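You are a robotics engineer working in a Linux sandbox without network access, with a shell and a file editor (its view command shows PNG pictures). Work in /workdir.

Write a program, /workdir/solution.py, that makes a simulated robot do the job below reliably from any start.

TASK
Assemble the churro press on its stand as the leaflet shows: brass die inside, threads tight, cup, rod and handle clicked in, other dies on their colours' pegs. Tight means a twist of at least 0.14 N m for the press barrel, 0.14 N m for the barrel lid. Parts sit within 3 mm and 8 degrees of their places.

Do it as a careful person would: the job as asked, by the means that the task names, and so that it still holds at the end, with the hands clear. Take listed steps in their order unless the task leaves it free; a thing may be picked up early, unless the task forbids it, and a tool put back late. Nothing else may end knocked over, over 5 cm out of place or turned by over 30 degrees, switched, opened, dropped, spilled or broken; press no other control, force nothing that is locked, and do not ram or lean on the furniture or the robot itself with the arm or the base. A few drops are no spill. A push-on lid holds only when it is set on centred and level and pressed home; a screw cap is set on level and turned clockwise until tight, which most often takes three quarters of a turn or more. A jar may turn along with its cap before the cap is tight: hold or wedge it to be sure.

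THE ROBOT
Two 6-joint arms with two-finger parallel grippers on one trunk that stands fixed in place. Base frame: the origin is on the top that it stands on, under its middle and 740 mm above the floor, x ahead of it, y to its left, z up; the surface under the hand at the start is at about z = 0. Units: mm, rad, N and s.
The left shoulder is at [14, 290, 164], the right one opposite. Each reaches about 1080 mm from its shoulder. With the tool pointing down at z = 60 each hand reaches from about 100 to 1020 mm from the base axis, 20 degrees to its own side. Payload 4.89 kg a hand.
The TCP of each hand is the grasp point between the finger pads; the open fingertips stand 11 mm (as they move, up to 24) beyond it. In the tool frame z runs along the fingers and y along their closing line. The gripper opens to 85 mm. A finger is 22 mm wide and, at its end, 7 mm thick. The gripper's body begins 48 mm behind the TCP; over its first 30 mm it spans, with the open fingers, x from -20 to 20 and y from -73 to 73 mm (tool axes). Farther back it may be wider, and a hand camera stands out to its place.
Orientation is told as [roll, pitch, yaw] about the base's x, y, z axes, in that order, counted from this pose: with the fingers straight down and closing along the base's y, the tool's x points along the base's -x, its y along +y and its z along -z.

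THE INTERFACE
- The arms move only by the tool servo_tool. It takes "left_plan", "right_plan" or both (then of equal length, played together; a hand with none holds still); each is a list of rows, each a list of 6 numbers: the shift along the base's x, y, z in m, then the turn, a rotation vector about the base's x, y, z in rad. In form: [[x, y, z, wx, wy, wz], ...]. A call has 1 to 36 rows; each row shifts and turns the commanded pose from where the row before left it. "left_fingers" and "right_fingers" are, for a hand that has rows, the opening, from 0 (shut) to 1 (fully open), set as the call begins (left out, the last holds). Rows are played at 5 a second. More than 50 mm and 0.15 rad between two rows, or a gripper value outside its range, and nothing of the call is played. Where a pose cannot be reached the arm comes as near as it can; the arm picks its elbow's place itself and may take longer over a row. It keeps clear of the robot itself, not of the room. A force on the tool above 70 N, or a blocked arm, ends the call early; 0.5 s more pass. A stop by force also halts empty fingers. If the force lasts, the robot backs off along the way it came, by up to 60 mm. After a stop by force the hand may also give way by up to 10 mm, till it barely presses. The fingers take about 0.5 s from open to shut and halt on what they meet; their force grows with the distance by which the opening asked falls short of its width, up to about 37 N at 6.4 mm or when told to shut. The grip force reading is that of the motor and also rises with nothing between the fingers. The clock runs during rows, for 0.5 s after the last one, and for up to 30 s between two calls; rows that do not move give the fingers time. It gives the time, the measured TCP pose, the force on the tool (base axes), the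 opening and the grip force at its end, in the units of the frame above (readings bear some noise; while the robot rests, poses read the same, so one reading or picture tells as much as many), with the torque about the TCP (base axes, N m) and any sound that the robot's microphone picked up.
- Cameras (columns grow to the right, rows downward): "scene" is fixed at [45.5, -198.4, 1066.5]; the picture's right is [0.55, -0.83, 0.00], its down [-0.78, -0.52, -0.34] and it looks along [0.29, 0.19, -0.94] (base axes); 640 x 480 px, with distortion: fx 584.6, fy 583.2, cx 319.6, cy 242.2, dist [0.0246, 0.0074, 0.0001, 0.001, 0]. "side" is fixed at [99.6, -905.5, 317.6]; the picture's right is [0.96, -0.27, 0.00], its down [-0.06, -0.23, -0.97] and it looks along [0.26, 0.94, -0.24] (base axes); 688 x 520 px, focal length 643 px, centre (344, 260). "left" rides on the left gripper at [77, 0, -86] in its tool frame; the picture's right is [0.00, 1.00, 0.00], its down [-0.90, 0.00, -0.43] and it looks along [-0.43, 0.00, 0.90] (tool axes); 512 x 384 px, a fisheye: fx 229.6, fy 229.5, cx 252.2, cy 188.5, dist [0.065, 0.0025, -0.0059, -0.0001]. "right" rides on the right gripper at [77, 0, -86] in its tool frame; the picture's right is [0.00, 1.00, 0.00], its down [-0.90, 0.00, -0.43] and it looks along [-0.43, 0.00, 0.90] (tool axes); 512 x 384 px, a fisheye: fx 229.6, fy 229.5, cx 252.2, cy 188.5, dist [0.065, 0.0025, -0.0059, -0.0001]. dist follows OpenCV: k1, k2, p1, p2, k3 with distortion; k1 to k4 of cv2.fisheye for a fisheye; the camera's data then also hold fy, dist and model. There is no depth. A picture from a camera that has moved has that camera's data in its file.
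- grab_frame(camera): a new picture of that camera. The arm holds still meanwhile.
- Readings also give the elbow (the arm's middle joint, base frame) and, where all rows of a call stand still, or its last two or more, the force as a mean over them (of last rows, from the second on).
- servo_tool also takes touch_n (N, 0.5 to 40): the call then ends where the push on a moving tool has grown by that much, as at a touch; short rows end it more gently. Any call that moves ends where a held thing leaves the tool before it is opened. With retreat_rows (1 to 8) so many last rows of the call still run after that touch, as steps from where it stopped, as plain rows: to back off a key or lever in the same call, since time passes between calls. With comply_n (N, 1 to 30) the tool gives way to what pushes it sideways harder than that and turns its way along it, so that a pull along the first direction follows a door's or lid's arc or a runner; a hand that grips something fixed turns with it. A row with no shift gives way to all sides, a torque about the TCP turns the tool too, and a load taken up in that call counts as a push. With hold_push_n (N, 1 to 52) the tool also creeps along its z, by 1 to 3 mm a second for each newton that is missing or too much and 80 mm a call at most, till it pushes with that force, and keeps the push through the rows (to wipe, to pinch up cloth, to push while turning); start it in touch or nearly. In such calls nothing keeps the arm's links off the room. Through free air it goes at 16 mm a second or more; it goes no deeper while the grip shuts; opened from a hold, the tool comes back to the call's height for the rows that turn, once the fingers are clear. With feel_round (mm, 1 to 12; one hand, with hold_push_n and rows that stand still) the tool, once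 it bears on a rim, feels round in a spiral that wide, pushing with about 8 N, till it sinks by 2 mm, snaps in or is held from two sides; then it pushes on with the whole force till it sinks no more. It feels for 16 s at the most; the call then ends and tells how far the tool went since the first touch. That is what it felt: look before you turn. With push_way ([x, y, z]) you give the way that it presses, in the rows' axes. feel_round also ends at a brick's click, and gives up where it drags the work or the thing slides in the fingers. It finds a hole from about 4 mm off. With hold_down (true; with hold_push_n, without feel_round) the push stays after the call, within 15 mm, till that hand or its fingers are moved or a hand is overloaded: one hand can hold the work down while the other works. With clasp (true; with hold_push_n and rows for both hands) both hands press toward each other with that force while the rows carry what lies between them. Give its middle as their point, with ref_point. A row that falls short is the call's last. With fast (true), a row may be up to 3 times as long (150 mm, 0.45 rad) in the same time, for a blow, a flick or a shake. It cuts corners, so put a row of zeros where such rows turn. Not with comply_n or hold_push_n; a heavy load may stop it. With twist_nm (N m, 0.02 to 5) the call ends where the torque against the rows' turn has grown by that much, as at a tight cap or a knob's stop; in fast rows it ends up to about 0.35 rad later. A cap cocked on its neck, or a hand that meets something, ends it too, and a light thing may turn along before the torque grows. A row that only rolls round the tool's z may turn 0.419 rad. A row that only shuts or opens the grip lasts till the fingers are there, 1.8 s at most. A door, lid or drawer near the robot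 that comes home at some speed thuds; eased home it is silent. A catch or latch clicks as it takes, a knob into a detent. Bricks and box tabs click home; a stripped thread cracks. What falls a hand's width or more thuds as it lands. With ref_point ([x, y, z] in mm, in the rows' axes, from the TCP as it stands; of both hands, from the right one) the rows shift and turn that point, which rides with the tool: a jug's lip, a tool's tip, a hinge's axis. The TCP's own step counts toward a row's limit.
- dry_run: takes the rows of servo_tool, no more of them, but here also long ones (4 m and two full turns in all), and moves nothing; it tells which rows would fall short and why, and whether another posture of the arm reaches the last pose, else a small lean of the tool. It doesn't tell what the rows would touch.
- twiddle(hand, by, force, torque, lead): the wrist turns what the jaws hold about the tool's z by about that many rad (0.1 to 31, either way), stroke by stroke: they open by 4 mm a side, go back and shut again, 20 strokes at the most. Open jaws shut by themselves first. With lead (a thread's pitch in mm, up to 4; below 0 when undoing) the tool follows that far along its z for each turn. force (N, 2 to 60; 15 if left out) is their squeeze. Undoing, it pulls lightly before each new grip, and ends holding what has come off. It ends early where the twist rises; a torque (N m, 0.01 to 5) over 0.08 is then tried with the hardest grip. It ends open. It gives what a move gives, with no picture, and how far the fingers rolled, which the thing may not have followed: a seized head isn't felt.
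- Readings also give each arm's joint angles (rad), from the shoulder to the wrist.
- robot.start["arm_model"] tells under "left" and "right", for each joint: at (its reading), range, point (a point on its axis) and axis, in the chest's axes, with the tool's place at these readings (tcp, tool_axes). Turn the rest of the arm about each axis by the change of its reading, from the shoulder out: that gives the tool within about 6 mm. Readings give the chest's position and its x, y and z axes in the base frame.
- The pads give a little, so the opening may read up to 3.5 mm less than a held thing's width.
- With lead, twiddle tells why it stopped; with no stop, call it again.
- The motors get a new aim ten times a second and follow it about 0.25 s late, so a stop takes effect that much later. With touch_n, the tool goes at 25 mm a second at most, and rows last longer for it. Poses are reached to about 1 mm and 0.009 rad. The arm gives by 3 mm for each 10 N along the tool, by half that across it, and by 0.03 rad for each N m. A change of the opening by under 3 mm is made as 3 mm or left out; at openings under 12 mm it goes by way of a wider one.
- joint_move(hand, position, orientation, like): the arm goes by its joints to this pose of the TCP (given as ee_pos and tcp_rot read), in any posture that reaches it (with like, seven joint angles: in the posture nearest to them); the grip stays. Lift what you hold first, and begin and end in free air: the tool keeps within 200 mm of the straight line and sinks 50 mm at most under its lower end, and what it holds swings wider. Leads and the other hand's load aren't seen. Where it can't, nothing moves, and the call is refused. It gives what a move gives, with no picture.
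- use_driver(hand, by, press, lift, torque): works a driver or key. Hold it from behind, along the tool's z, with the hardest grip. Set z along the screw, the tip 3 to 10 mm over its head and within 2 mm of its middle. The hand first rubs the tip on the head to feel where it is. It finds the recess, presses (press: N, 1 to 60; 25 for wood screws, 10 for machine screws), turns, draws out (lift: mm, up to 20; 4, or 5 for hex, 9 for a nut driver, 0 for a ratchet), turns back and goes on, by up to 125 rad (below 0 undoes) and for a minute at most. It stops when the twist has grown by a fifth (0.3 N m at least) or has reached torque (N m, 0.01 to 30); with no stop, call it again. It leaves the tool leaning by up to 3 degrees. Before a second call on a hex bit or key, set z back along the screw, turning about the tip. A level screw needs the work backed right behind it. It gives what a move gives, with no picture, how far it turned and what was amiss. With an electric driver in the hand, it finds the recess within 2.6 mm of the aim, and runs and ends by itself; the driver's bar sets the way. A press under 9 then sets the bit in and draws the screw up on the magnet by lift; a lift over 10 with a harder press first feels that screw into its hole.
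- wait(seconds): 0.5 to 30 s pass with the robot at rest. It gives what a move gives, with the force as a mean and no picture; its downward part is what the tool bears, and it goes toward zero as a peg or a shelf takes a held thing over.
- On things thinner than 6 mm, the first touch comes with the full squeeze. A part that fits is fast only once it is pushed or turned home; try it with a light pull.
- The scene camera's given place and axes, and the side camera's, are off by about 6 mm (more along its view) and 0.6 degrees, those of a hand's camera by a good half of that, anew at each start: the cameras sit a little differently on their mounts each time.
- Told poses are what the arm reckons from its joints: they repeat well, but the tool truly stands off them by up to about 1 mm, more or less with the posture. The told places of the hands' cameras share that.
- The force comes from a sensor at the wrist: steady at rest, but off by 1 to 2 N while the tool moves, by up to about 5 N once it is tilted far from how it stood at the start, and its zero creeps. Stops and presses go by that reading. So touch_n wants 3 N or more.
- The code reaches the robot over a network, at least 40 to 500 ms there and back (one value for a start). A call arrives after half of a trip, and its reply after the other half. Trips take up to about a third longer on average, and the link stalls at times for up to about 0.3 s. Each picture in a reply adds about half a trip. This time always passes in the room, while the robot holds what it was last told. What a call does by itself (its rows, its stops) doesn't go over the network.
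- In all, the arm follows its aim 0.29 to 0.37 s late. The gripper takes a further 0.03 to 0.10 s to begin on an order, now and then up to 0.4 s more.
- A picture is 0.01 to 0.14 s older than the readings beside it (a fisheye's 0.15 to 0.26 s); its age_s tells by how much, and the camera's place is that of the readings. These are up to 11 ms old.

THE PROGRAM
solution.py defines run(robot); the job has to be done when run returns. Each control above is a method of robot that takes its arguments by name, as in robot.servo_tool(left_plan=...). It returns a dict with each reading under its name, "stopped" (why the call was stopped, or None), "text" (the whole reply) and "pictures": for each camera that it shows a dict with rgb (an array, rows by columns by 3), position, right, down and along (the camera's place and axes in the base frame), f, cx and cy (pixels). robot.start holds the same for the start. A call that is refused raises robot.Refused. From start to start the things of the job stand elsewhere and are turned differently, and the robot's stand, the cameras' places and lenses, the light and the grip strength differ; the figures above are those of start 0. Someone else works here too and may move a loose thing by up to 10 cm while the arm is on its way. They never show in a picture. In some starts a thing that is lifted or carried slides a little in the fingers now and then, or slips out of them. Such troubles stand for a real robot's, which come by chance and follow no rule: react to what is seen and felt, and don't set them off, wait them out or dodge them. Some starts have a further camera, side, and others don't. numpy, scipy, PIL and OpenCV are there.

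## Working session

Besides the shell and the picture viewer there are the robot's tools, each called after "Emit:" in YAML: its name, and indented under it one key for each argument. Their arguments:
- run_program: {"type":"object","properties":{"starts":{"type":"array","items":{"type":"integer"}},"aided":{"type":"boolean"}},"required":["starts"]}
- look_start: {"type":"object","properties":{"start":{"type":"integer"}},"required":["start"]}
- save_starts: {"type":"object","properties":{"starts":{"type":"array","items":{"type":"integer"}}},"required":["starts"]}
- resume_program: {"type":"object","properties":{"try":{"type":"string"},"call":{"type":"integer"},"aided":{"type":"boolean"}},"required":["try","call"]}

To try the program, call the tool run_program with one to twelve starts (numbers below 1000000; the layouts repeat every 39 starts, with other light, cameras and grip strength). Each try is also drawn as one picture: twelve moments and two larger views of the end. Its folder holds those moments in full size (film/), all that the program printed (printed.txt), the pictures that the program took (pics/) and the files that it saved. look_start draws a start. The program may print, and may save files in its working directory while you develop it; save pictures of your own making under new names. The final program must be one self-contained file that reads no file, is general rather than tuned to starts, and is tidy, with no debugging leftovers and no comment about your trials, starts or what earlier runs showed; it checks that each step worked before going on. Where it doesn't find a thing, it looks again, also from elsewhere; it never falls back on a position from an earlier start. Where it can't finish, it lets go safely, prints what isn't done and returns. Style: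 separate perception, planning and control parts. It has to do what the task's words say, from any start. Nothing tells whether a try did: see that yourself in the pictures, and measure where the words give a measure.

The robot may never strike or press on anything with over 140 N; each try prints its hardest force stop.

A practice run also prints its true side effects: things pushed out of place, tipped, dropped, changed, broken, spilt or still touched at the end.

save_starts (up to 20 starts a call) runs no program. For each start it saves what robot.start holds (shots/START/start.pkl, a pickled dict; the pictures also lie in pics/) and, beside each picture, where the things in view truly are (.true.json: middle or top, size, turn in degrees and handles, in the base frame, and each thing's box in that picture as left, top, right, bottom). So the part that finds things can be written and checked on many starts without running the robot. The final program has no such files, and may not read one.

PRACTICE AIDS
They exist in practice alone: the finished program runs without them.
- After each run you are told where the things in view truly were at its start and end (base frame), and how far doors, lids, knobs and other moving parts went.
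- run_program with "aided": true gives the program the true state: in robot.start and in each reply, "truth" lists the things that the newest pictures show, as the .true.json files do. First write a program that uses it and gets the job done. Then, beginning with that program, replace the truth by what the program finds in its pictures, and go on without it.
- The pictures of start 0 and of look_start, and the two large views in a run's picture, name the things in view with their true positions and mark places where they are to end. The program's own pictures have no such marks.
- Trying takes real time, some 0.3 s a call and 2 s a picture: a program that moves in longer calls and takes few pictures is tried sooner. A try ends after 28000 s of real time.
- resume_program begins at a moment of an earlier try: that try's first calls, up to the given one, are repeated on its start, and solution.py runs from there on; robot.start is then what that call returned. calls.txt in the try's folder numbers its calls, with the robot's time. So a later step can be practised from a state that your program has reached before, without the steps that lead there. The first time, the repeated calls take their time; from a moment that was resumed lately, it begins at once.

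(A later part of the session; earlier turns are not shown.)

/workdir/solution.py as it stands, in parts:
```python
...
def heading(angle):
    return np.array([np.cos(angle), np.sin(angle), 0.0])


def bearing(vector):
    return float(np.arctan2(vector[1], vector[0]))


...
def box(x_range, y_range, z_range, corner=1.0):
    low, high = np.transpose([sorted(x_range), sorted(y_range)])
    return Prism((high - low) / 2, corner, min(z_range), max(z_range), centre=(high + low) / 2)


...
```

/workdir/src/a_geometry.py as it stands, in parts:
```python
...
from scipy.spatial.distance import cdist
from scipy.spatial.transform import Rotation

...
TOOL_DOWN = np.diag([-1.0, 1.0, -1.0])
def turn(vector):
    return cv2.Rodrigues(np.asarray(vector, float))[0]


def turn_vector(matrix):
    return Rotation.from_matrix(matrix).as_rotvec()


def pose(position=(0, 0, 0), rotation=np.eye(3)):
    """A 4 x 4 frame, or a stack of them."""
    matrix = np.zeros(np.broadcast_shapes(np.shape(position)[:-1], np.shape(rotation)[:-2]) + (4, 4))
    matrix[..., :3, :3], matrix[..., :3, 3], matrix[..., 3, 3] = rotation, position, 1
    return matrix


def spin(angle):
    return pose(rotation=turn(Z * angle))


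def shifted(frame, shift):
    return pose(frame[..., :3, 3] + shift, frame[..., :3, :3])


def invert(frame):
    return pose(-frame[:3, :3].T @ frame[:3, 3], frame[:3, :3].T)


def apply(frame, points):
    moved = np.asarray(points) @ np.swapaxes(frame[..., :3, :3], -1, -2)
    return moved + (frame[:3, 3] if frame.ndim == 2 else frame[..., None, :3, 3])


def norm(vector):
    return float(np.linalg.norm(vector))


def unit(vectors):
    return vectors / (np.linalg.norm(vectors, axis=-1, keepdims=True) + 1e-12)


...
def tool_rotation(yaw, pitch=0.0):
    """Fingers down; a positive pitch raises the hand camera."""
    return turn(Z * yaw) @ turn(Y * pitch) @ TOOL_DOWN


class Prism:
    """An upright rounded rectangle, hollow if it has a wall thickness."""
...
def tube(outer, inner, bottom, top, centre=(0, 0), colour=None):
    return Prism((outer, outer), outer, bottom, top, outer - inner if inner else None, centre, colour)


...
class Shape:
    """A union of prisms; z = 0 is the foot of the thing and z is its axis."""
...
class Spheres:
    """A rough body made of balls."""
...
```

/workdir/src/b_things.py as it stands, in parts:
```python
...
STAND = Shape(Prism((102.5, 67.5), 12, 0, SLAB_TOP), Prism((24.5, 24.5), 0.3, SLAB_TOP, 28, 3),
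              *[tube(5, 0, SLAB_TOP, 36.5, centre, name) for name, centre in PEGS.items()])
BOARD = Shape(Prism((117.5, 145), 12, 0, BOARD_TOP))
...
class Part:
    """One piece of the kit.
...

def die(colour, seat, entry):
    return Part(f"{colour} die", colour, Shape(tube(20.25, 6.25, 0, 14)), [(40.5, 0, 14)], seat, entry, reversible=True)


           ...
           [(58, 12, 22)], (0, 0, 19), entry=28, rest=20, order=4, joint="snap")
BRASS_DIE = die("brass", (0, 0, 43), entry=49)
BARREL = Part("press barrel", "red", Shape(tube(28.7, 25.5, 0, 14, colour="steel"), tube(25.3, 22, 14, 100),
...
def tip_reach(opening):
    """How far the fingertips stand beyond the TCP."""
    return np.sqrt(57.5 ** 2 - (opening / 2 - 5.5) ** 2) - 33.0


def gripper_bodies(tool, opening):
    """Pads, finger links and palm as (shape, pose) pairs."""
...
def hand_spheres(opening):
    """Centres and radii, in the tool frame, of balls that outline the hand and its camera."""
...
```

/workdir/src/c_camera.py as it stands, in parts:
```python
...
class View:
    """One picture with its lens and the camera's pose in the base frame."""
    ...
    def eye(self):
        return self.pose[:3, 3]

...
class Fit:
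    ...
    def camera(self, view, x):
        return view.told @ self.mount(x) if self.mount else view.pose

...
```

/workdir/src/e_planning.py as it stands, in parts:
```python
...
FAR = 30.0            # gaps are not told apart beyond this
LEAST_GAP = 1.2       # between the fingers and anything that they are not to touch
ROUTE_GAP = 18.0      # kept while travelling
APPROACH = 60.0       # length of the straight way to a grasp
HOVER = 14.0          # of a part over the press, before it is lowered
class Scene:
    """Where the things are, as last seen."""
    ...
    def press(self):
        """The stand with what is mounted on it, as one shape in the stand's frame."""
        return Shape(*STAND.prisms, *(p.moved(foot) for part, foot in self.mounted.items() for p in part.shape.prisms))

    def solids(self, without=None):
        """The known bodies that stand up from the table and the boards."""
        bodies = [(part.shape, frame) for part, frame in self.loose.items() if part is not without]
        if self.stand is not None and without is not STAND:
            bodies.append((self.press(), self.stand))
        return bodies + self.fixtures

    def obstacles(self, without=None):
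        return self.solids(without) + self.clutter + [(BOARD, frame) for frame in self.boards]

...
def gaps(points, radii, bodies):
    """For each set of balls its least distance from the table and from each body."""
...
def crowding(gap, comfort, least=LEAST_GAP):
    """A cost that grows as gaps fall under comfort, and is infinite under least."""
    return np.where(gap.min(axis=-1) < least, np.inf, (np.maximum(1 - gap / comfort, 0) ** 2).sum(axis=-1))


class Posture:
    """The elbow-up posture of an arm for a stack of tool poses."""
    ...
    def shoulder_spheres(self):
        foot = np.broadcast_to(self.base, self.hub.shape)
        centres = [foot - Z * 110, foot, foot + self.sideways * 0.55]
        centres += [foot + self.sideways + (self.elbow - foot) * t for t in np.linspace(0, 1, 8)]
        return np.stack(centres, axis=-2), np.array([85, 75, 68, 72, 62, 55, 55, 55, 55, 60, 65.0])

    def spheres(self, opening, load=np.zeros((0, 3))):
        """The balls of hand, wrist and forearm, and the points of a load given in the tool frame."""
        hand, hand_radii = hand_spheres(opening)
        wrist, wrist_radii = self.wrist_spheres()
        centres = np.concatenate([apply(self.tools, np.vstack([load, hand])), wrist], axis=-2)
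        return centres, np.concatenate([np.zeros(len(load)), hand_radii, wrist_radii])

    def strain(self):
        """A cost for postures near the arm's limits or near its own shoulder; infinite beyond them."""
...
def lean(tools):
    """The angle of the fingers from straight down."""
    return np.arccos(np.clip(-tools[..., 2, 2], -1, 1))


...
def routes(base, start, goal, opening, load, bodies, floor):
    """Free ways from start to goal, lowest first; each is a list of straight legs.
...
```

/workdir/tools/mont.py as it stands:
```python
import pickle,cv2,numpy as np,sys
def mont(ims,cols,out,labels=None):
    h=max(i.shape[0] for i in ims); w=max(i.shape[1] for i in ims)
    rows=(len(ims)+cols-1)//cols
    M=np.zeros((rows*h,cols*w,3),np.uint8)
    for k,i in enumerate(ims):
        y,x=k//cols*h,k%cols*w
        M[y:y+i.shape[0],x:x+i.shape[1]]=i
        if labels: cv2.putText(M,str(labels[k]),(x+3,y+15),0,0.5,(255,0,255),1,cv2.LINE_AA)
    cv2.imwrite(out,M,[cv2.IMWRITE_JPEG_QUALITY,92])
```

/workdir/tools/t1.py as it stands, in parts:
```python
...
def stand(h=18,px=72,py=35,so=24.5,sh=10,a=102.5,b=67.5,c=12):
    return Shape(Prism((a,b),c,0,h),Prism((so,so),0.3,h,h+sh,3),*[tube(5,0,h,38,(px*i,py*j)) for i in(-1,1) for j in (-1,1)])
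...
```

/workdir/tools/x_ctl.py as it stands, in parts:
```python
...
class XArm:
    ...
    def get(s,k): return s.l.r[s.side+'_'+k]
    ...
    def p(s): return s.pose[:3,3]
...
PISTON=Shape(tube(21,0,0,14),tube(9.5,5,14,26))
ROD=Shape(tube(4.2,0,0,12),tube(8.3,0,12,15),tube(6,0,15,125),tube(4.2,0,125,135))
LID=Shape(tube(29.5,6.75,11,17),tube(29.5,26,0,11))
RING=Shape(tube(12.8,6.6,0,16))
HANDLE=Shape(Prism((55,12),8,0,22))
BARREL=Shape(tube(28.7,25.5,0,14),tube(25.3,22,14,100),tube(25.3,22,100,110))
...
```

```bash
cd /workdir; cat >> src/e_planning.py <<'EOF'


def turns(count):
    return np.stack([spin(2 * np.pi * k / count) for k in range(count)])


def standing_cost(base, steps, bodies, comfort, least=LEAST_GAP):
    """The cost, for each candidate, of having the hand at all the (tools, opening) steps."""
    cost = (lean(steps[0][0]) / 0.5) ** 2
    cost += (np.linalg.norm(steps[0][0][:, :2, 3] - base[:2], axis=1) / 800) ** 6
    for tools, opening in steps:
        cost += Posture(base, tools).strain() / len(steps)
    for tools, opening in steps:
        alive = np.isfinite(cost)
        if alive.any():
            gap = gaps(*Posture(base, tools[alive]).spheres(opening), bodies)
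            cost[alive] += 3 * crowding(gap, comfort, least) / len(steps)
    return cost


def backed(tools, distance):
    return tools @ pose((0, 0, -distance))


class Grasp:
    """A way to hold a part: the tool's pose in the part's frame, and the width held."""

    def __init__(self, tool, width, cost=0.0):
        self.tool, self.width, self.cost = tool, width, cost
        self.approach_opening = min(width + 16, FULL_OPENING)
        self.release_opening = width + 9

    def pick_cost(self, base, tools, bodies):
        steps = [(tools, self.width + 3), (tools, self.approach_opening), (shifted(tools, Z * 30), self.width + 3)]
        steps += [(backed(tools, share * APPROACH), self.approach_opening) for share in (0.2, 0.5, 1)]
        return standing_cost(base, steps, bodies, comfort=8)

    def place_cost(self, base, tools, rise, bodies):
        steps = [(tools, self.width), (tools, self.release_opening), (backed(tools, 30), self.release_opening)]
        steps += [(shifted(tools, Z * share * rise), self.width) for share in (0.3, 0.65, 1)]
        return standing_cost(base, steps, bodies, comfort=8)


def grasps(part):
    """All grasps that close across one of the part's bands, along its y."""
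    found = []
    for width, bottom, top in part.bands:
        wall = np.arange(bottom + 0.25, top, 0.5)[:, None] * Z
        tip, (centres, radii) = tip_reach(width), hand_spheres(width + 3)
        long = top - bottom > 40
        anchors = np.linspace(bottom + 20, top - 12, 6) if long else (top - 3, (top + bottom) / 2)
        for pitch, anchor, depth in itertools.product(np.radians(np.arange(-180, 180, 10)), anchors,
                                                      (12, 20) if long else (1.5, 4, 6.5, 9, 12)):
            tool = pose(Z * anchor, tool_rotation(0, pitch)) @ pose(Z * (depth - tip))
            local = apply(invert(tool), wall)
            touching = (np.abs(local[:, 0]) < 9.5) & (local[:, 2] < tip) & (local[:, 2] > tip - 36)
            if touching.sum() >= 10 and (part.shape.distance(apply(tool, centres)) - radii).min() > LEAST_GAP:
                contact = touching.sum() / min(len(wall), 44)
                off_centre = abs(local[touching, 0].mean()) / 9
                found.append(Grasp(tool, width, 3 * max(1 - contact, 0) ** 2 + off_centre ** 2))
    return found


class Goal:
    """Where a part is to be set down, from how high above, and how many turns of it are alike."""

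    def __init__(self, frame, rise, order=0):
        self.frame, self.rise, self.order = frame, rise, order


def seat_goal(scene, part):
    frame = scene.stand @ pose((*part.seat[:2], part.rest))
    return Goal(frame, part.entry + HOVER - part.rest, part.order)


def plan_picks(scene, arms, part, goal):
    """The cheapest (arm, grasp) pairs that take a loose part to its goal, best first."""
    start = scene.loose[part]
    oblong = part.shape.high[0] > part.shape.high[1]
    count = goal.order * int(np.ceil(24 / goal.order)) if goal.order else 24
    spins = turns(count)
    usable = np.abs(spins[:, 0, 1]) < 1e-6 if oblong else np.ones(count, bool)
    around_start, around_goal = scene.obstacles(), scene.obstacles(without=part)
    sag = max(np.hypot(*start[:2, 2]), np.hypot(*goal.frame[:2, 2]))

    def fixed_cost(grasp):
        return grasp.cost + sag * ((apply(grasp.tool, Z * 10)[2] - part.shape.middle[2]) / 40) ** 2

    def bound(grasp):
        leans = np.array([lean(frame @ spins @ grasp.tool).min() for frame in (start, goal.frame)])
        return fixed_cost(grasp) + ((leans / 0.5) ** 2).sum() if leans.max() < 1.15 else np.inf

    options = []
    for least, grasp in sorted(((bound(g), g) for g in grasps(part)), key=lambda pair: pair[0]):
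        if not np.isfinite(least) or (len(options) >= 12 and least > min(o[0] for o in options)):
            break
        held = spins @ grasp.tool
        for arm in arms:
            placing = grasp.place_cost(arm.base, goal.frame @ held, goal.rise, around_goal)
            alike = goal.order or count
            placing = np.tile(placing.reshape(alike, -1).min(axis=0), alike)
            chosen = np.flatnonzero(usable & np.isfinite(placing))
            if len(chosen):
                picks = start @ held[chosen]
                cost = fixed_cost(grasp) + placing[chosen] + grasp.pick_cost(arm.base, picks, around_start)
                cost += arm.travel_cost(picks)
                options += [(c, arm, Grasp(held[k], grasp.width)) for c, k in zip(cost, chosen) if np.isfinite(c)]
    return [option[1:] for option in sorted(options, key=lambda option: option[0])]


def plan_places(scene, arm, grasp, goal):
    """The poses of the held part at its goal that the hand can give it, best first."""
    frames = goal.frame @ turns(goal.order or 24)
    tools = frames @ grasp.tool
    cost = grasp.place_cost(arm.base, tools, goal.rise, scene.obstacles()) + arm.travel_cost(tools)
    return [frames[k] for k in np.argsort(cost) if np.isfinite(cost[k])]


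def plan_views(scene, arm, thing, shape, frame, earlier=(), distance=None):
    """Tool poses that show a thing well, and from another side than the earlier views; best first."""
    target = apply(frame, shape.middle)
    distance = distance or 75 + 0.3 * norm(shape.high - shape.low)
    choices = list(itertools.product(np.radians(np.arange(0, 360, 22.5)), (0.5, 0.25, 0, -0.25), (0, 45, 100)))
    tools = np.stack([pose(target, tool_rotation(yaw, pitch)) @ pose((-15, 0, -distance - extra))
                      for yaw, pitch, extra in choices])
    cost = standing_cost(arm.base, [(tools, FULL_OPENING)], scene.obstacles(), comfort=FAR, least=ROUTE_GAP)
    cost += np.array([extra / 50 for _, _, extra in choices]) + arm.travel_cost(tools)
    eyes = apply(tools, CAMERA_PLACE[None])[:, 0]
    for view in earlier:
        apart = np.arccos(np.clip(unit(eyes - target) @ unit(view.eye - target), -1, 1))
        cost += 6 * np.maximum(1 - apart / 0.8, 0) ** 2
    sight = target + np.linspace(0.08, 0.9, 20)[:, None] * (eyes - target)[:, None]
    cost += 3 * (gaps(sight, 0.0, scene.solids(without=thing))[:, 1:].min(axis=1) < 12)
    return [tools[k] for k in np.argsort(cost) if np.isfinite(cost[k])]
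EOF
cat > src/f_control.py <<'EOF'


# ============================================================================
# Control
# ============================================================================

STILL = [0.0] * 6
AXIAL_STIFFNESS, LATERAL_STIFFNESS = 3.3, 6.7   # N/mm


class Trouble(Exception):
    """A step went wrong; looking again and trying anew may mend it."""


class Link:
    """The robot's newest readings, and the sounds heard so far."""

    def __init__(self, robot):
        self.robot, self.readings, self.sounds = robot, dict(robot.start), []

    def call(self, control, **arguments):
        reply = getattr(self.robot, control)(**arguments)
        self.readings.update(reply)
        if reply.get("heard"):
            self.sounds.append(str(reply["heard"]))
        return reply


def row_between(start, goal):
    return [*((goal[:3, 3] - start[:3, 3]) / 1000).tolist(), *turn_vector(goal[:3, :3] @ start[:3, :3].T).tolist()]


def rows_along(tools, pace, turn_pace=0.13):
    """Rows of servo_tool through the poses, at pace mm or turn_pace rad a row."""
    rotations = Rotation.from_matrix(tools[:, :3, :3])
    effort = np.maximum(np.linalg.norm(np.diff(tools[:, :3, 3], axis=0), axis=1) / pace,
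                        (rotations[1:] * rotations[:-1].inv()).magnitude() / turn_pace)
    clock = np.append(0, np.cumsum(effort + 1e-9))
    ticks = np.linspace(0, clock[-1], int(np.ceil(clock[-1])) + 1)
    marks = pose(np.column_stack([np.interp(ticks, clock, column) for column in tools[:, :3, 3].T]),
                 Slerp(clock, rotations)(ticks).as_matrix())
    return [row_between(a, b) for a, b in zip(marks, marks[1:])]


class Arm:
    """One arm with its gripper, wrist sensor and camera."""

    def __init__(self, link, side):
        self.link, self.side = link, side
        shoulder = link.readings["arm_model"][side]["point"][0]
        self.base = np.array(link.readings["chest position"]) + shoulder @ np.array(link.readings["chest axes"])
        self.aim = self.tool
        self.mount = np.eye(4)
        self.zero = np.zeros(6)
        self.held = self.grasp = None

    def reading(self, name):
        return np.array(self.link.readings[f"{self.side}_{name}"], float)

    @property
    def tool(self):
        return pose(self.reading("ee_pos"), Rotation.from_euler("xyz", self.reading("tcp_rot")).as_matrix() @ TOOL_DOWN)

    @property
    def opening(self):
        return float(np.clip(self.reading("grip_width"), 0, FULL_OPENING))

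    @property
    def force(self):
        return self.reading("contact_force") - self.zero[:3]

    @property
    def twist(self):
        return self.reading("wrist_torque")[2] - self.zero[5]

    @property
    def roll(self):
        return float(Posture(self.base, self.aim).roll)

    def body(self):
        posture = Posture(self.base, self.tool)
        balls = zip(posture.spheres(self.opening), posture.shoulder_spheres())
        return Spheres(*(np.concatenate(column) for column in balls)), pose()

    def travel_cost(self, tools):
        return (0.05 * np.abs(Posture(self.base, tools).roll - self.roll)
                + np.linalg.norm(tools[:, :3, 3] - self.aim[:3, 3], axis=1) / 2000)

    def play(self, rows, **options):
        """Plays the rows and tells why they were stopped, if they were."""
        for first in range(0, len(rows), 36):
            batch = rows[first:first + 36]
            stopped = self.link.call("servo_tool", **{f"{self.side}_plan": batch}, **options)["stopped"]
            if stopped or "hold_push_n" in options:
                self.aim = self.tool
            else:
                for row in batch:
                    self.aim = pose(self.aim[:3, 3] + 1000 * np.array(row[:3]), turn(row[3:]) @ self.aim[:3, :3])
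            if stopped:
                return stopped
        return None

    def follow(self, tools, pace, rest=0):
        stopped = self.play(rows_along(np.concatenate([[self.aim], tools]), pace) + [STILL] * rest)
        if stopped:
            raise Trouble(f"the {self.side} arm was stopped: {stopped}")

    def move(self, goal, pace=20, rest=0):
        self.follow([goal], pace, rest)

    def settle(self, goal):
        """Goes to a nearby pose, and corrects what the arm falls short."""
        self.move(goal, 12, rest=1)
        for _ in range(2):
            row = row_between(self.tool, goal)
            if norm(row[:3]) < 0.0004 and norm(row[3:]) < 0.008:
                break
            self.aim = self.tool
            self.move(goal, 12, rest=1)

    def can_follow(self, tools):
        marks = [self.aim, *(tools[k] for k in np.unique(np.linspace(0, len(tools) - 1, 14).astype(int)))]
        rows = [row_between(a, b) for a, b in zip(marks, marks[1:])]
        try:
            return "fall short" not in self.link.call("dry_run", **{f"{self.side}_plan": rows})["text"]
        except self.link.robot.Refused:
            return False

    def travel(self, goal, bodies, then=()):
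        """Goes to goal by a free way, if there is one and the poses in then can be reached from it."""
        load = apply(invert(self.grasp.tool), self.held.skin) if self.held else np.zeros((0, 3))
        for legs in itertools.islice(routes(self.base, self.aim, goal, self.opening, load, bodies, floor=80), 3):
            if self.can_follow(np.concatenate([*legs, [goal, *then]])):
                for leg in legs:
                    sinking = leg[-1][2, 3] < leg[0][2, 3] - 1 and leg is legs[-1]
                    self.follow(leg, 25 if self.held or sinking else 38, rest=2 * (leg is legs[-1]))
                return True
        return False

    def set_opening(self, opening):
        self.play([STILL] * 3, **{f"{self.side}_fingers": float(np.clip(opening / FULL_OPENING, 0, 1))})

    def tare(self):
        self.play([STILL] * 2)
        self.zero = np.append(self.reading("contact_force"), self.reading("wrist_torque"))

    def touch(self, goal, force=4.0, pace=2.5):
        """Creeps towards goal and tells whether something stopped the hand."""
        return bool(self.play(rows_along(np.stack([self.aim, goal]), pace) + [STILL], touch_n=force))

    def give_way(self, least=2.0, axes=(1, 1, 1)):
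        """Yields along the given base axes till the hand is pushed by less than least."""
        for _ in range(4):
            force = self.force * axes
            if norm(force) < least:
                break
            along = self.aim[:3, 2] * (force @ self.aim[:3, 2])
            step = along / AXIAL_STIFFNESS + (force - along) / LATERAL_STIFFNESS
            self.play([[*(np.clip(step * axes, -15, 15) / 1000).tolist(), 0.0, 0.0, 0.0], STILL, STILL])
        self.aim = self.tool

    def feel_for_hole(self, radius, force=8.0):
        self.play([STILL] * 3, hold_push_n=force, feel_round=radius, push_way=[0, 0, -1])

    def push_home(self, limit, travel):
        """Pushes down step by step and tells whether a click was heard."""
        sounds, start = len(self.link.sounds), self.tool[2, 3]
        for _ in range(24):
            stopped = self.play([[0.0, 0.0, -0.0014, 0.0, 0.0, 0.0], STILL, STILL])
            if self.clicked(sounds):
                return True
            if stopped or self.force[2] > limit or start - self.tool[2, 3] > travel:
                break
        return False

    def clicked(self, since):
        return any("snap" in sound or "click" in sound for sound in self.link.sounds[since:])

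    def photograph(self):
        picture = self.link.call("grab_frame", camera=self.side)["pictures"][self.side]
        return View(picture, self.mount, gripper_bodies(self.tool, self.opening))
EOF
sed -i 's/from scipy.spatial.transform import Rotation/from scipy.spatial.transform import Rotation, Slerp/' src/a_geometry.py
cat > tools/x_dev.py <<'EOF'

# ---- development helpers (never part of the final program)
import pickle, time
np.set_printoptions(precision=2,suppress=True,linewidth=200)
TRUE_NAMES={'nozzle cup':CUP,'brass churro die':BRASS_DIE,'press barrel':BARREL,'piston':PISTON,'piston rod':ROD,'barrel lid':LID,'buffer ring':RING,'cross handle':HANDLE}
TRUE_NAMES.update({f'{p.colour} churro die':p for p in SPARE_DIES})
def true_key(t): return t['name']+(str(int(t['size'][2])) if 'board' in t['name'] else '')
def true_pose(t):
    c=np.array(t['centre'],float); yaw=np.radians(t['yaw'])
    R=turn(Z*yaw)
    if t['tilt']>45: R=R@turn(Y*np.radians(t['tilt']))
    return pose(c,R)@pose([0,0,-t['size'][2]/2])
def true_scene(T,scene=None):
    scene=scene or Scene(); scene.boards=[]; scene.fixtures=[(MAST,pose())]; scene.clutter=[]
    for k,t in T.items():
        if 'size' not in t: continue
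        P=true_pose(t)
        if k in TRUE_NAMES: scene.loose[TRUE_NAMES[k]]=P
        elif 'board' in k: scene.boards.append(P@spin(np.pi/2))
        elif 'stand' in k: scene.stand=P
        elif 'leaflet' in k:
            F=P@spin(np.pi/2)@pose([-96.5,0,0]); scene.fixtures+=[(LEAFLET,F),(LEAFLET_FACE,F@LEAFLET_SLOPE)]
        elif 'basin' in k: scene.clutter.append((Shape(Prism((145,110),10,0,115)),P))
    return scene
EOF
cat > /tmp/t.py <<'EOF'
exec(open('/workdir/tools/lib.py').read()); exec(open('/workdir/tools/x_dev.py').read())
import json
class FR:
    def __init__(s,d): s.start=d
def load_truth(s):
    T={}
    for f in sorted(glob.glob(f'/workdir/shots/{s}/pics/000_*.true.json')):
        for t in json.load(open(f))['things']: T.setdefault(true_key(t),t)
    return T
for s in [int(a) for a in sys.argv[1:]]:
    l=Link(FR(pickle.load(open(f'/workdir/shots/{s}/start.pkl','rb')))); arms=[Arm(l,'left'),Arm(l,'right')]
    sc=true_scene(load_truth(s))
    if sc.stand is None: continue
    out=[]
    for part in PARTS:
        if part in sc.loose:
            t=time.time(); o=plan_picks(sc,arms,part,seat_goal(sc,part))
            if o:
                a,g=o[0]; T=sc.loose[part]@g.tool; pl=plan_places(sc,a,g,seat_goal(sc,part)) 
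                tipz=apply(g.tool,Z*tip_reach(g.width))[2]
                out.append(f"{part.name.split()[0 if 'die' in part.name else -1]}:{a.side[0]} {np.degrees(lean(T)):.0f}/{np.degrees(lean(g.tool)):.0f} z{tipz:.0f} {time.time()-t:.1f}s")
            else: out.append(f'{part.name}: NONE {sc.loose[part][:3,3]} {time.time()-t:.1f}s')
            del sc.loose[part]
        sc.mounted[part]=part.seat
    print(s,' | '.join(out),flush=True)
EOF
python3 /tmp/t.py 0 1 2 3 4 5
```

```text
0 cup:l 0/0 z12 1.9s | brass die: NONE [399. 280.   8.] 1.4s | barrel:r 43/50 z53 2.0s | piston:r 0/0 z18 1.3s | rod:r 0/0 z101 1.0s | lid:r 0/0 z4 1.9s | ring:r 10/10 z7 1.7s | handle:r 0/0 z4 1.4s | black:l 10/10 z5 0.8s | blue:l 10/10 z5 0.7s | green:l 10/10 z5 0.8s | red:r 10/10 z6 1.0s
1 cup:l 0/0 z12 2.0s | brass die: NONE [462. 249.   8.] 1.4s | barrel:r 43/50 z53 2.3s | piston:r 0/0 z18 1.0s | rod:r 0/0 z101 0.9s | lid:r 0/0 z4 2.8s | ring:r 0/0 z4 1.3s | handle:r 10/10 z7 2.3s | black:l 10/10 z6 1.1s | blue:l 10/10 z6 1.0s | green:l 10/10 z6 1.1s | red:l 10/10 z6 1.1s
2 cup:l 0/0 z12 2.2s | brass die: NONE [432. 210.   8.] 1.5s | barrel:r 43/50 z53 2.8s | piston:r 0/0 z18 1.2s | rod:r 0/0 z101 1.1s | lid:r 0/0 z4 2.2s | ring:r 0/0 z6 1.6s | handle:r 10/10 z7 2.2s | black:l 10/10 z6 1.1s | blue:l 10/10 z6 1.0s | green:l 10/10 z6 1.0s | red:r 10/10 z5 1.0s
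3 cup:l 0/0 z12 2.0s | brass die: NONE [372. 257.   8.] 1.5s | press barrel: NONE [ 516.04 -247.04   28.92] 3.0s | piston:r 0/0 z18 1.2s | rod:r 0/0 z101 1.0s | lid:r 0/0 z4 2.0s | ring:r 10/10 z9 1.8s | handle:r 10/10 z7 2.6s | black:l 10/10 z6 1.0s | blue:l 10/10 z6 0.9s | green:l 10/10 z6 1.2s | red:l 10/10 z6 1.1s
4 cup:l 0/0 z12 2.2s | brass die: NONE [442. 156.   7.] 1.6s | barrel:r 38/60 z30 3.0s | piston:r 0/0 z18 1.1s | rod:r 0/0 z101 0.9s | lid:r 0/0 z-0 2.5s | ring:r 0/0 z4 1.2s | handle:l 0/0 z-1 3.1s | black:l 10/10 z5 1.0s | blue:r 10/10 z5 1.2s | green:l 10/10 z5 0.9s | red:l 10/10 z6 1.0s
5 cup:l 0/0 z12 2.2s | brass die: NONE [436. 148.   8.] 1.5s | barrel:r 40/50 z53 2.5s | piston:r 0/0 z18 1.1s | rod:r 0/0 z101 1.0s | lid:r 0/0 z4 2.1s | ring:r 0/0 z6 1.4s | handle:l 10/10 z7 3.6s | black:l 10/10 z6 1.0s | blue:l 10/10 z6 1.1s | green:l 10/10 z6 1.1s | red:l 10/10 z6 1.0s
```

```bash
cd /workdir; python3 - <<'EOF'
def sub(f,a,b,n=1):
    s=open(f).read(); assert s.count(a)>=1,(f,a); open(f,'w').write(s.replace(a,b))
P='/workdir/src/e_planning.py'
sub(P,'''        if self.stand is not None and without is not STAND:
            bodies.append((self.press(), self.stand))
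''','''        if self.stand is not None and without is not STAND:
            bodies.append((STAND, self.stand))
            bodies += [(part.shape, self.stand @ pose(foot)) for part, foot in self.mounted.items() if part is not without]
''')
sub(P,'''def standing_cost(base, steps, bodies, comfort, least=LEAST_GAP):
    """The cost, for each candidate, of having the hand at all the (tools, opening) steps."""
    cost''','''def standing_cost(arm, steps, bodies, comfort, least=LEAST_GAP):
    """The cost, for each candidate, of having the hand at all the (tools, opening) steps."""
    base, bodies = arm.base, [*bodies, arm.other.body(arm.other.home)]
    comfort = np.array([GROUND_COMFORT] + [GROUND_COMFORT if shape in (BOARD, STAND) else comfort for shape, _ in bodies])
    cost''')
sub(P,'ROUTE_GAP = 18.0 ','GROUND_COMFORT = 3.5  # fingertips need come no nearer to what a part stands on\nROUTE_GAP = 18.0 ')
sub(P,'def pick_cost(self, base,','def pick_cost(self, arm,')
sub(P,'def place_cost(self, base,','def place_cost(self, arm,')
sub(P,'standing_cost(base, steps, bodies, comfort=8)','standing_cost(arm, steps, bodies, comfort=10)')
sub(P,'_cost(arm.base,','_cost(arm,')
sub(P,'3 * max(1 - contact, 0) ** 2','5 * max(1 - contact, 0) ** 2')
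C='/workdir/src/f_control.py'
sub(C,'''    def body(self):
        posture = Posture(self.base, self.tool)''','''    def body(self, tool):
        posture = Posture(self.base, tool)''')
sub(C,'''        self.aim = self.tool
        self.mount = np.eye(4)''','''        self.home = pose((450, np.sign(self.base[1]) * 450, 320), tool_rotation(0, 0.3))
        self.aim, self.other = self.tool, None
        self.mount = np.eye(4)''')
sub(C,'''        for legs in itertools.islice(routes(''','''        bodies = [*bodies, self.other.body(self.other.tool)]
        for legs in itertools.islice(routes(''')
sub('/workdir/src/b_things.py','''def die(colour, seat, entry):
    return Part(f"{colour} die", colour, Shape(tube(20.25, 6.25, 0, 14)), [(40.5, 0, 14)], seat, entry, reversible=True)''','''def die(colour, seat, **fit):
    return Part(f"{colour} die", colour, Shape(tube(20.25, 6.25, 0, 14)), [(40.5, 0, 14)], seat, reversible=True, **fit)''')
sub('/workdir/src/b_things.py','die("brass", (0, 0, 43), entry=49)','die("brass", (0, 0, 43), entry=49, rest=44)')
sub('/tmp/t.py',"    sc=true_scene","    arms[0].other,arms[1].other=arms[::-1]\n    sc=true_scene")
EOF
python3 /tmp/t.py $(seq 0 2 28) > /tmp/o1.txt & python3 /tmp/t.py $(seq 1 2 27) > /tmp/o2.txt; wait; sort -n /tmp/o1.txt /tmp/o2.txt | sed 's/ [0-9.]*s//g'
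```

```text
0 cup:l 0/0 z12 | brass:l 0/0 z7 | barrel:r 43/50 z53 | piston:r 0/0 z16 | rod:r 0/0 z101 | lid:r 0/0 z2 | ring:r 10/10 z4 | handle:r 0/0 z4 | black:l 10/10 z5 | blue:l 10/10 z5 | green:l 10/10 z5 | red:l 20/20 z6
1 cup:l 0/0 z12 | brass:l 0/0 z7 | barrel:r 43/50 z53 | piston:r 0/0 z16 | rod:r 0/0 z101 | lid:r 0/0 z4 | ring:r 0/0 z4 | handle:r 10/10 z5 | black:l 10/10 z5 | blue:l 10/10 z5 | green:l 10/10 z5 | red:l 10/10 z5
2 cup:l 0/0 z12 | brass:l 0/0 z7 | barrel:r 43/50 z53 | piston:r 0/0 z16 | rod:r 0/0 z101 | lid:r 0/0 z2 | ring:r 0/0 z4 | handle:r 10/10 z5 | black:l 10/10 z5 | blue:l 10/10 z5 | green:l 10/10 z5 | red:l 10/10 z5
3 cup:l 0/0 z12 | brass:l 0/0 z7 | press barrel: NONE [ 516.04 -247.04   28.92] | piston:r 0/0 z16 | rod:r 0/0 z101 | lid:r 0/0 z2 | ring:r 10/10 z9 | handle:r 10/10 z5 | black:l 10/10 z5 | blue:l 10/10 z5 | green:l 10/10 z5 | red:l 10/10 z5
4 cup:l 0/0 z12 | brass:l 0/0 z7 | barrel:r 38/60 z30 | piston:r 0/0 z16 | rod:r 0/0 z101 | lid:r 0/0 z-0 | ring:r 0/0 z4 | handle:l 0/0 z2 | black:l 10/10 z5 | blue:r 10/10 z5 | green:l 10/10 z5 | red:l 10/10 z5
5 cup:l 0/0 z12 | brass:l 0/0 z7 | barrel:r 40/50 z53 | piston:r 0/0 z16 | rod:r 0/0 z101 | lid:r 0/0 z2 | ring:r 0/0 z4 | handle:l 10/10 z5 | black:l 10/10 z5 | blue:l 10/10 z5 | green:l 10/10 z5 | red:l 10/10 z5
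6 cup:l 0/0 z12 | brass:l 0/0 z7 | barrel:r 40/50 z53 | piston:r 0/0 z16 | rod:r 0/0 z101 | lid:r 0/0 z-0 | ring:r 0/0 z4 | handle:r 20/20 z8 | black:l 10/10 z5 | blue:r 10/10 z5 | green:l 10/10 z5 | red:l 10/10 z5
7 cup:l 0/0 z12 | brass:l 0/0 z7 | barrel:r 47/50 z53 | piston:r 0/0 z16 | rod:r 0/0 z101 | lid:r 0/0 z2 | ring:r 0/0 z4 | handle:r 10/10 z5 | black:l 10/10 z5 | blue:l 10/10 z5 | green:l 10/10 z5 | red:l 10/10 z5
8 cup:l 0/0 z12 | brass:l 0/0 z7 | barrel:r 33/60 z30 | piston:r 0/0 z16 | rod:r 0/0 z101 | lid:r 0/0 z2 | ring:r 0/0 z4 | handle:l 0/0 z2 | black:l 10/10 z5 | blue:l 10/10 z5 | green:l 10/10 z5 | red:l 10/10 z5
9 cup:l 0/0 z12 | brass:l 0/0 z7 | barrel:r 35/50 z41 | piston:r 0/0 z16 | rod:r 0/0 z101 | lid:r 0/0 z2 | ring:r 0/0 z4 | handle:r 0/0 z4 | black:l 10/10 z5 | blue:l 10/10 z5 | green:l 10/10 z5 | red:l 10/10 z5
10 cup:l 0/0 z12 | brass:l 0/0 z7 | barrel:l 40/50 z41 | piston:r 0/0 z16 | rod:r 0/0 z101 | lid:r 0/0 z-0 | ring:r 0/0 z4 | handle:r 40/40 z6 | black:l 10/10 z6 | blue:l 20/20 z6 | green:l 10/10 z5 | red:l 10/10 z5
11 cup:l 0/0 z12 | brass:l 0/0 z7 | barrel:r 42/50 z53 | piston:r 0/0 z16 | rod:r 0/0 z101 | lid:r 0/0 z2 | ring:r 0/0 z4 | handle:r 0/0 z4 | black:l 10/10 z5 | blue:l 10/10 z5 | green:l 10/10 z5 | red:l 20/20 z6
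12 cup:l 0/0 z12 | brass:l 0/0 z7 | barrel:r 43/50 z53 | piston:r 0/0 z16 | rod:r 0/0 z101 | lid:r 0/0 z2 | ring:r 0/0 z4 | handle:r 0/0 z4 | black:l 10/10 z5 | blue:l 20/20 z6 | green:l 10/10 z5 | red:l 10/10 z5
13 cup:l 0/0 z12 | brass:l 0/0 z7 | barrel:r 40/50 z53 | piston:r 0/0 z16 | rod:r 0/0 z101 | lid:r 10/10 z-0 | ring:r 10/10 z4 | handle:r 20/20 z3 | black:l 10/10 z5 | blue:r 10/10 z5 | green:r 10/10 z5 | red:l 20/20 z6
14 cup:l 0/0 z12 | brass:l 0/0 z7 | barrel:r 49/50 z53 | piston:r 0/0 z16 | rod:r 0/0 z101 | lid:r 0/0 z4 | ring:r 10/10 z4 | handle:r 50/50 z18 | black:l 10/10 z5 | blue:l 10/10 z5 | green:r 10/10 z5 | red:l 10/10 z5
15 cup:l 0/0 z12 | brass:l 0/0 z7 | barrel:r 38/60 z55 | piston:r 0/0 z16 | rod:r 0/0 z101 | lid:r 0/0 z2 | ring:r 0/0 z4 | handle:r 10/10 z5 | black:l 10/10 z5 | blue:r 10/10 z5 | green:l 10/10 z5 | red:l 20/20 z6
16 cup:l 0/0 z12 | brass die: NONE [274. 500.   8.] | press barrel: NONE [ 327.91 -339.11   29.16] | piston:r 0/0 z16 | rod:r 0/0 z101 | lid:r 0/0 z4 | ring:r 0/0 z4 | handle:r 10/10 z5 | black:l 10/10 z5 | blue:l 20/20 z6 | green:l 10/10 z5 | red:l 20/20 z6
17 cup:l 0/0 z12 | brass:l 0/0 z7 | barrel:r 47/50 z53 | piston:r 0/0 z16 | rod:r 0/0 z101 | lid:r 0/0 z2 | ring:r 0/0 z4 | handle:r 10/10 z5 | black:l 10/10 z5 | blue:r 10/10 z5 | green:l 10/10 z5 | red:l 50/50 z10
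18 cup:l 0/0 z12 | brass:l 0/0 z7 | barrel:r 43/50 z41 | piston:r 0/0 z16 | rod:r 0/0 z101 | lid:r 0/0 z2 | ring:r 0/0 z4 | handle:r 0/0 z2 | black:l 10/10 z5 | blue:l 10/10 z5 | green:l 10/10 z5 | red:l 20/20 z6
19 cup:l 0/0 z12 | brass:l 0/0 z7 | barrel:r 43/50 z41 | piston:r 0/0 z16 | rod:r 0/0 z101 | lid:r 0/0 z2 | ring:r 0/0 z4 | handle:r 10/10 z5 | black:l 10/10 z5 | blue:l 10/10 z5 | green:l 10/10 z5 | red:l 10/10 z5
20 cup:l 0/0 z12 | brass:l 0/0 z7 | barrel:r 45/40 z52 | piston:r 0/0 z16 | rod:r 0/0 z101 | lid:r 0/0 z2 | ring:r 0/0 z4 | handle:r 10/10 z5 | black:l 10/10 z5 | blue:l 10/10 z5 | green:l 10/10 z5 | red:l 10/10 z5
21 cup:l 0/0 z12 | brass:l 0/0 z7 | barrel:r 46/40 z52 | piston:r 0/0 z16 | rod:r 0/0 z101 | lid:r 0/0 z2 | ring:r 10/10 z4 | handle:l 10/10 z5 | black:l 10/10 z5 | blue:l 10/10 z5 | green:l 10/10 z5 | red:l 10/10 z5
22 cup:l 0/0 z12 | brass:l 0/0 z7 | barrel:r 42/50 z41 | piston:r 0/0 z16 | rod:r 0/0 z101 | lid:r 0/0 z2 | ring:r 0/0 z4 | handle:r 20/20 z8 | black:l 10/10 z5 | blue:l 10/10 z5 | green:l 10/10 z5 | red:l 20/20 z6
23 cup:l 0/0 z12 | brass:l 0/0 z7 | barrel:r 47/40 z52 | piston:r 0/0 z16 | rod:r 0/0 z101 | lid:r 0/0 z4 | ring:r 0/0 z4 | handle:l 0/0 z4 | black:l 10/10 z5 | blue:l 10/10 z5 | green:l 10/10 z5 | red:r 10/10 z5
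24 cup:l 0/0 z12 | brass:l 0/0 z7 | barrel:r 44/50 z28 | piston:r 0/0 z16 | rod:r 0/0 z101 | lid:r 0/0 z2 | ring:r 0/0 z4 | handle:r 0/0 z4 | black:l 10/10 z5 | blue:l 10/10 z5 | green:l 10/10 z5 | red:l 10/10 z5
25 cup:l 0/0 z12 | brass:l 0/0 z7 | press barrel: NONE [ 470.58 -296.81   37.84] | piston:r 10/10 z19 | rod:r 0/0 z101 | lid:r 0/0 z2 | ring:r 0/0 z4 | handle:r 40/40 z10 | black:l 10/10 z5 | blue:l 10/10 z5 | green:r 10/10 z5 | red:r 10/10 z5
26 cup:l 0/0 z12 | brass:l 0/0 z7 | barrel:r 43/50 z53 | piston:r 0/0 z16 | rod:r 0/0 z101 | lid:r 0/0 z2 | ring:r 0/0 z4 | handle:l 10/10 z5 | black:l 10/10 z5 | blue:l 10/10 z5 | green:l 10/10 z5 | red:l 10/10 z5
27 cup:l 0/0 z12 | brass:l 0/0 z7 | barrel:r 43/50 z53 | piston:r 0/0 z16 | rod:r 0/0 z101 | lid:r 0/0 z-0 | ring:r 0/0 z4 | handle:r 0/0 z4 | black:l 10/10 z5 | blue:r 10/10 z5 | green:l 10/10 z5 | red:l 20/20 z6
28 cup:l 0/0 z12 | brass:l 0/0 z7 | barrel:r 0/0 z86 | piston:r 0/0 z16 | rod:r 0/0 z101 | lid:r 0/0 z2 | ring:r 0/0 z6 | handle:r 10/10 z5 | black:l 10/10 z5 | blue:l 10/10 z5 | green:l 10/10 z5 | red:l 10/10 z5
```

```bash
cd /workdir; cat > tools/xb.sh <<'EOF'
#!/bin/bash
# builds an experiment: all of src, the dev helpers, then stdin
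cd /workdir; cat src/*.py tools/x_dev.py > solution.py; cat >> solution.py
EOF
tools/xb.sh <<'EOF'
def run(robot):
    l=Link(robot); arms=[Arm(l,'left'),Arm(l,'right')]; arms[0].other,arms[1].other=arms[::-1]
    T={true_key(t):t for t in robot.start['truth']}; shots=[]; t0=time.time()
    def snap(arm,tag):
        r=l.call('grab_frame',camera=arm.side); p=dict(r['pictures'][arm.side])
        for t in r['truth']:
            k=true_key(t)
            if k in T and 'size' in t and norm(np.subtract(t['centre'],T[k]['centre']))>3: print('MOVED',k,T[k]['centre'],t['centre'],tag)
            T[k]=t
        p.update(tool=arm.tool,w=arm.opening,side=arm.side,tag=tag,truth=dict(T)); p['rgb']=cv2.imencode('.png',p['rgb'])[1]; shots.append(p)
        return View(r['pictures'][arm.side])
    try:
        unknown=[(Shape(box((-100,800),(-700,700),(0,145))),pose()),(Shape(box((560,800),(-400,400),(0,265))),pose()),(MAST,pose())]
        for a in arms: a.move(shifted(a.aim,Z*max(340-a.aim[2,3],0)),30)
        for a in arms: print('home',a.travel(a.home,unknown))
        for a in arms:
            s=np.sign(a.base[1]); snap(a,'survey')
            for p,pitch in (((440,s*170,300),.15),((270,s*130,290),.45),((330,s*380,290),.6)):
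                if a.travel(pose(p,tool_rotation(0,pitch)),unknown): snap(a,'survey')
                else: print('no survey view',p)
            a.travel(a.home,unknown)
        sc=true_scene(T); print('survey',l.readings['clock'],time.time()-t0)
        for a in arms:
            c=sc.stand[:3,3]; b=bearing(c-a.base)*0.5
            for tag,dz in (('calhigh',60),('callow',0)):
                for yaw,pitch,z,off in ((-1.5,0,130,25),(0,-0.35,130,-10),(1.5,0.35,120,50),(0,0,130,25)):
                    if a.travel(pose(c+heading(yaw+b)*off+Z*(z+dz),tool_rotation(yaw+b,pitch)),sc.obstacles()): snap(a,tag)
                    else: print('no cal view',a.side,tag,yaw,pitch)
            for part in PARTS:
                if part in sc.loose and (sc.loose[part][1,3]>0)==(a.side=='left'):
                    views=[]
                    for k in range(4 if part is CUP else 2):
                        for n,tool in enumerate(plan_views(sc,a,part,part.shape,sc.loose[part],views)[:5]):
                            if a.travel(tool,sc.obstacles()): views.append(snap(a,part.name)); break
                            print('refused view',part.name,tool[:3,3],lean(tool),l.readings['text'][-200:])
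                        true_scene(T,sc)
            a.travel(a.home,sc.obstacles()); print(a.side,l.readings['clock'],time.time()-t0)
    finally:
        pickle.dump(shots,open('shots.pkl','wb'))
EOF
```

```text
(no output)
```

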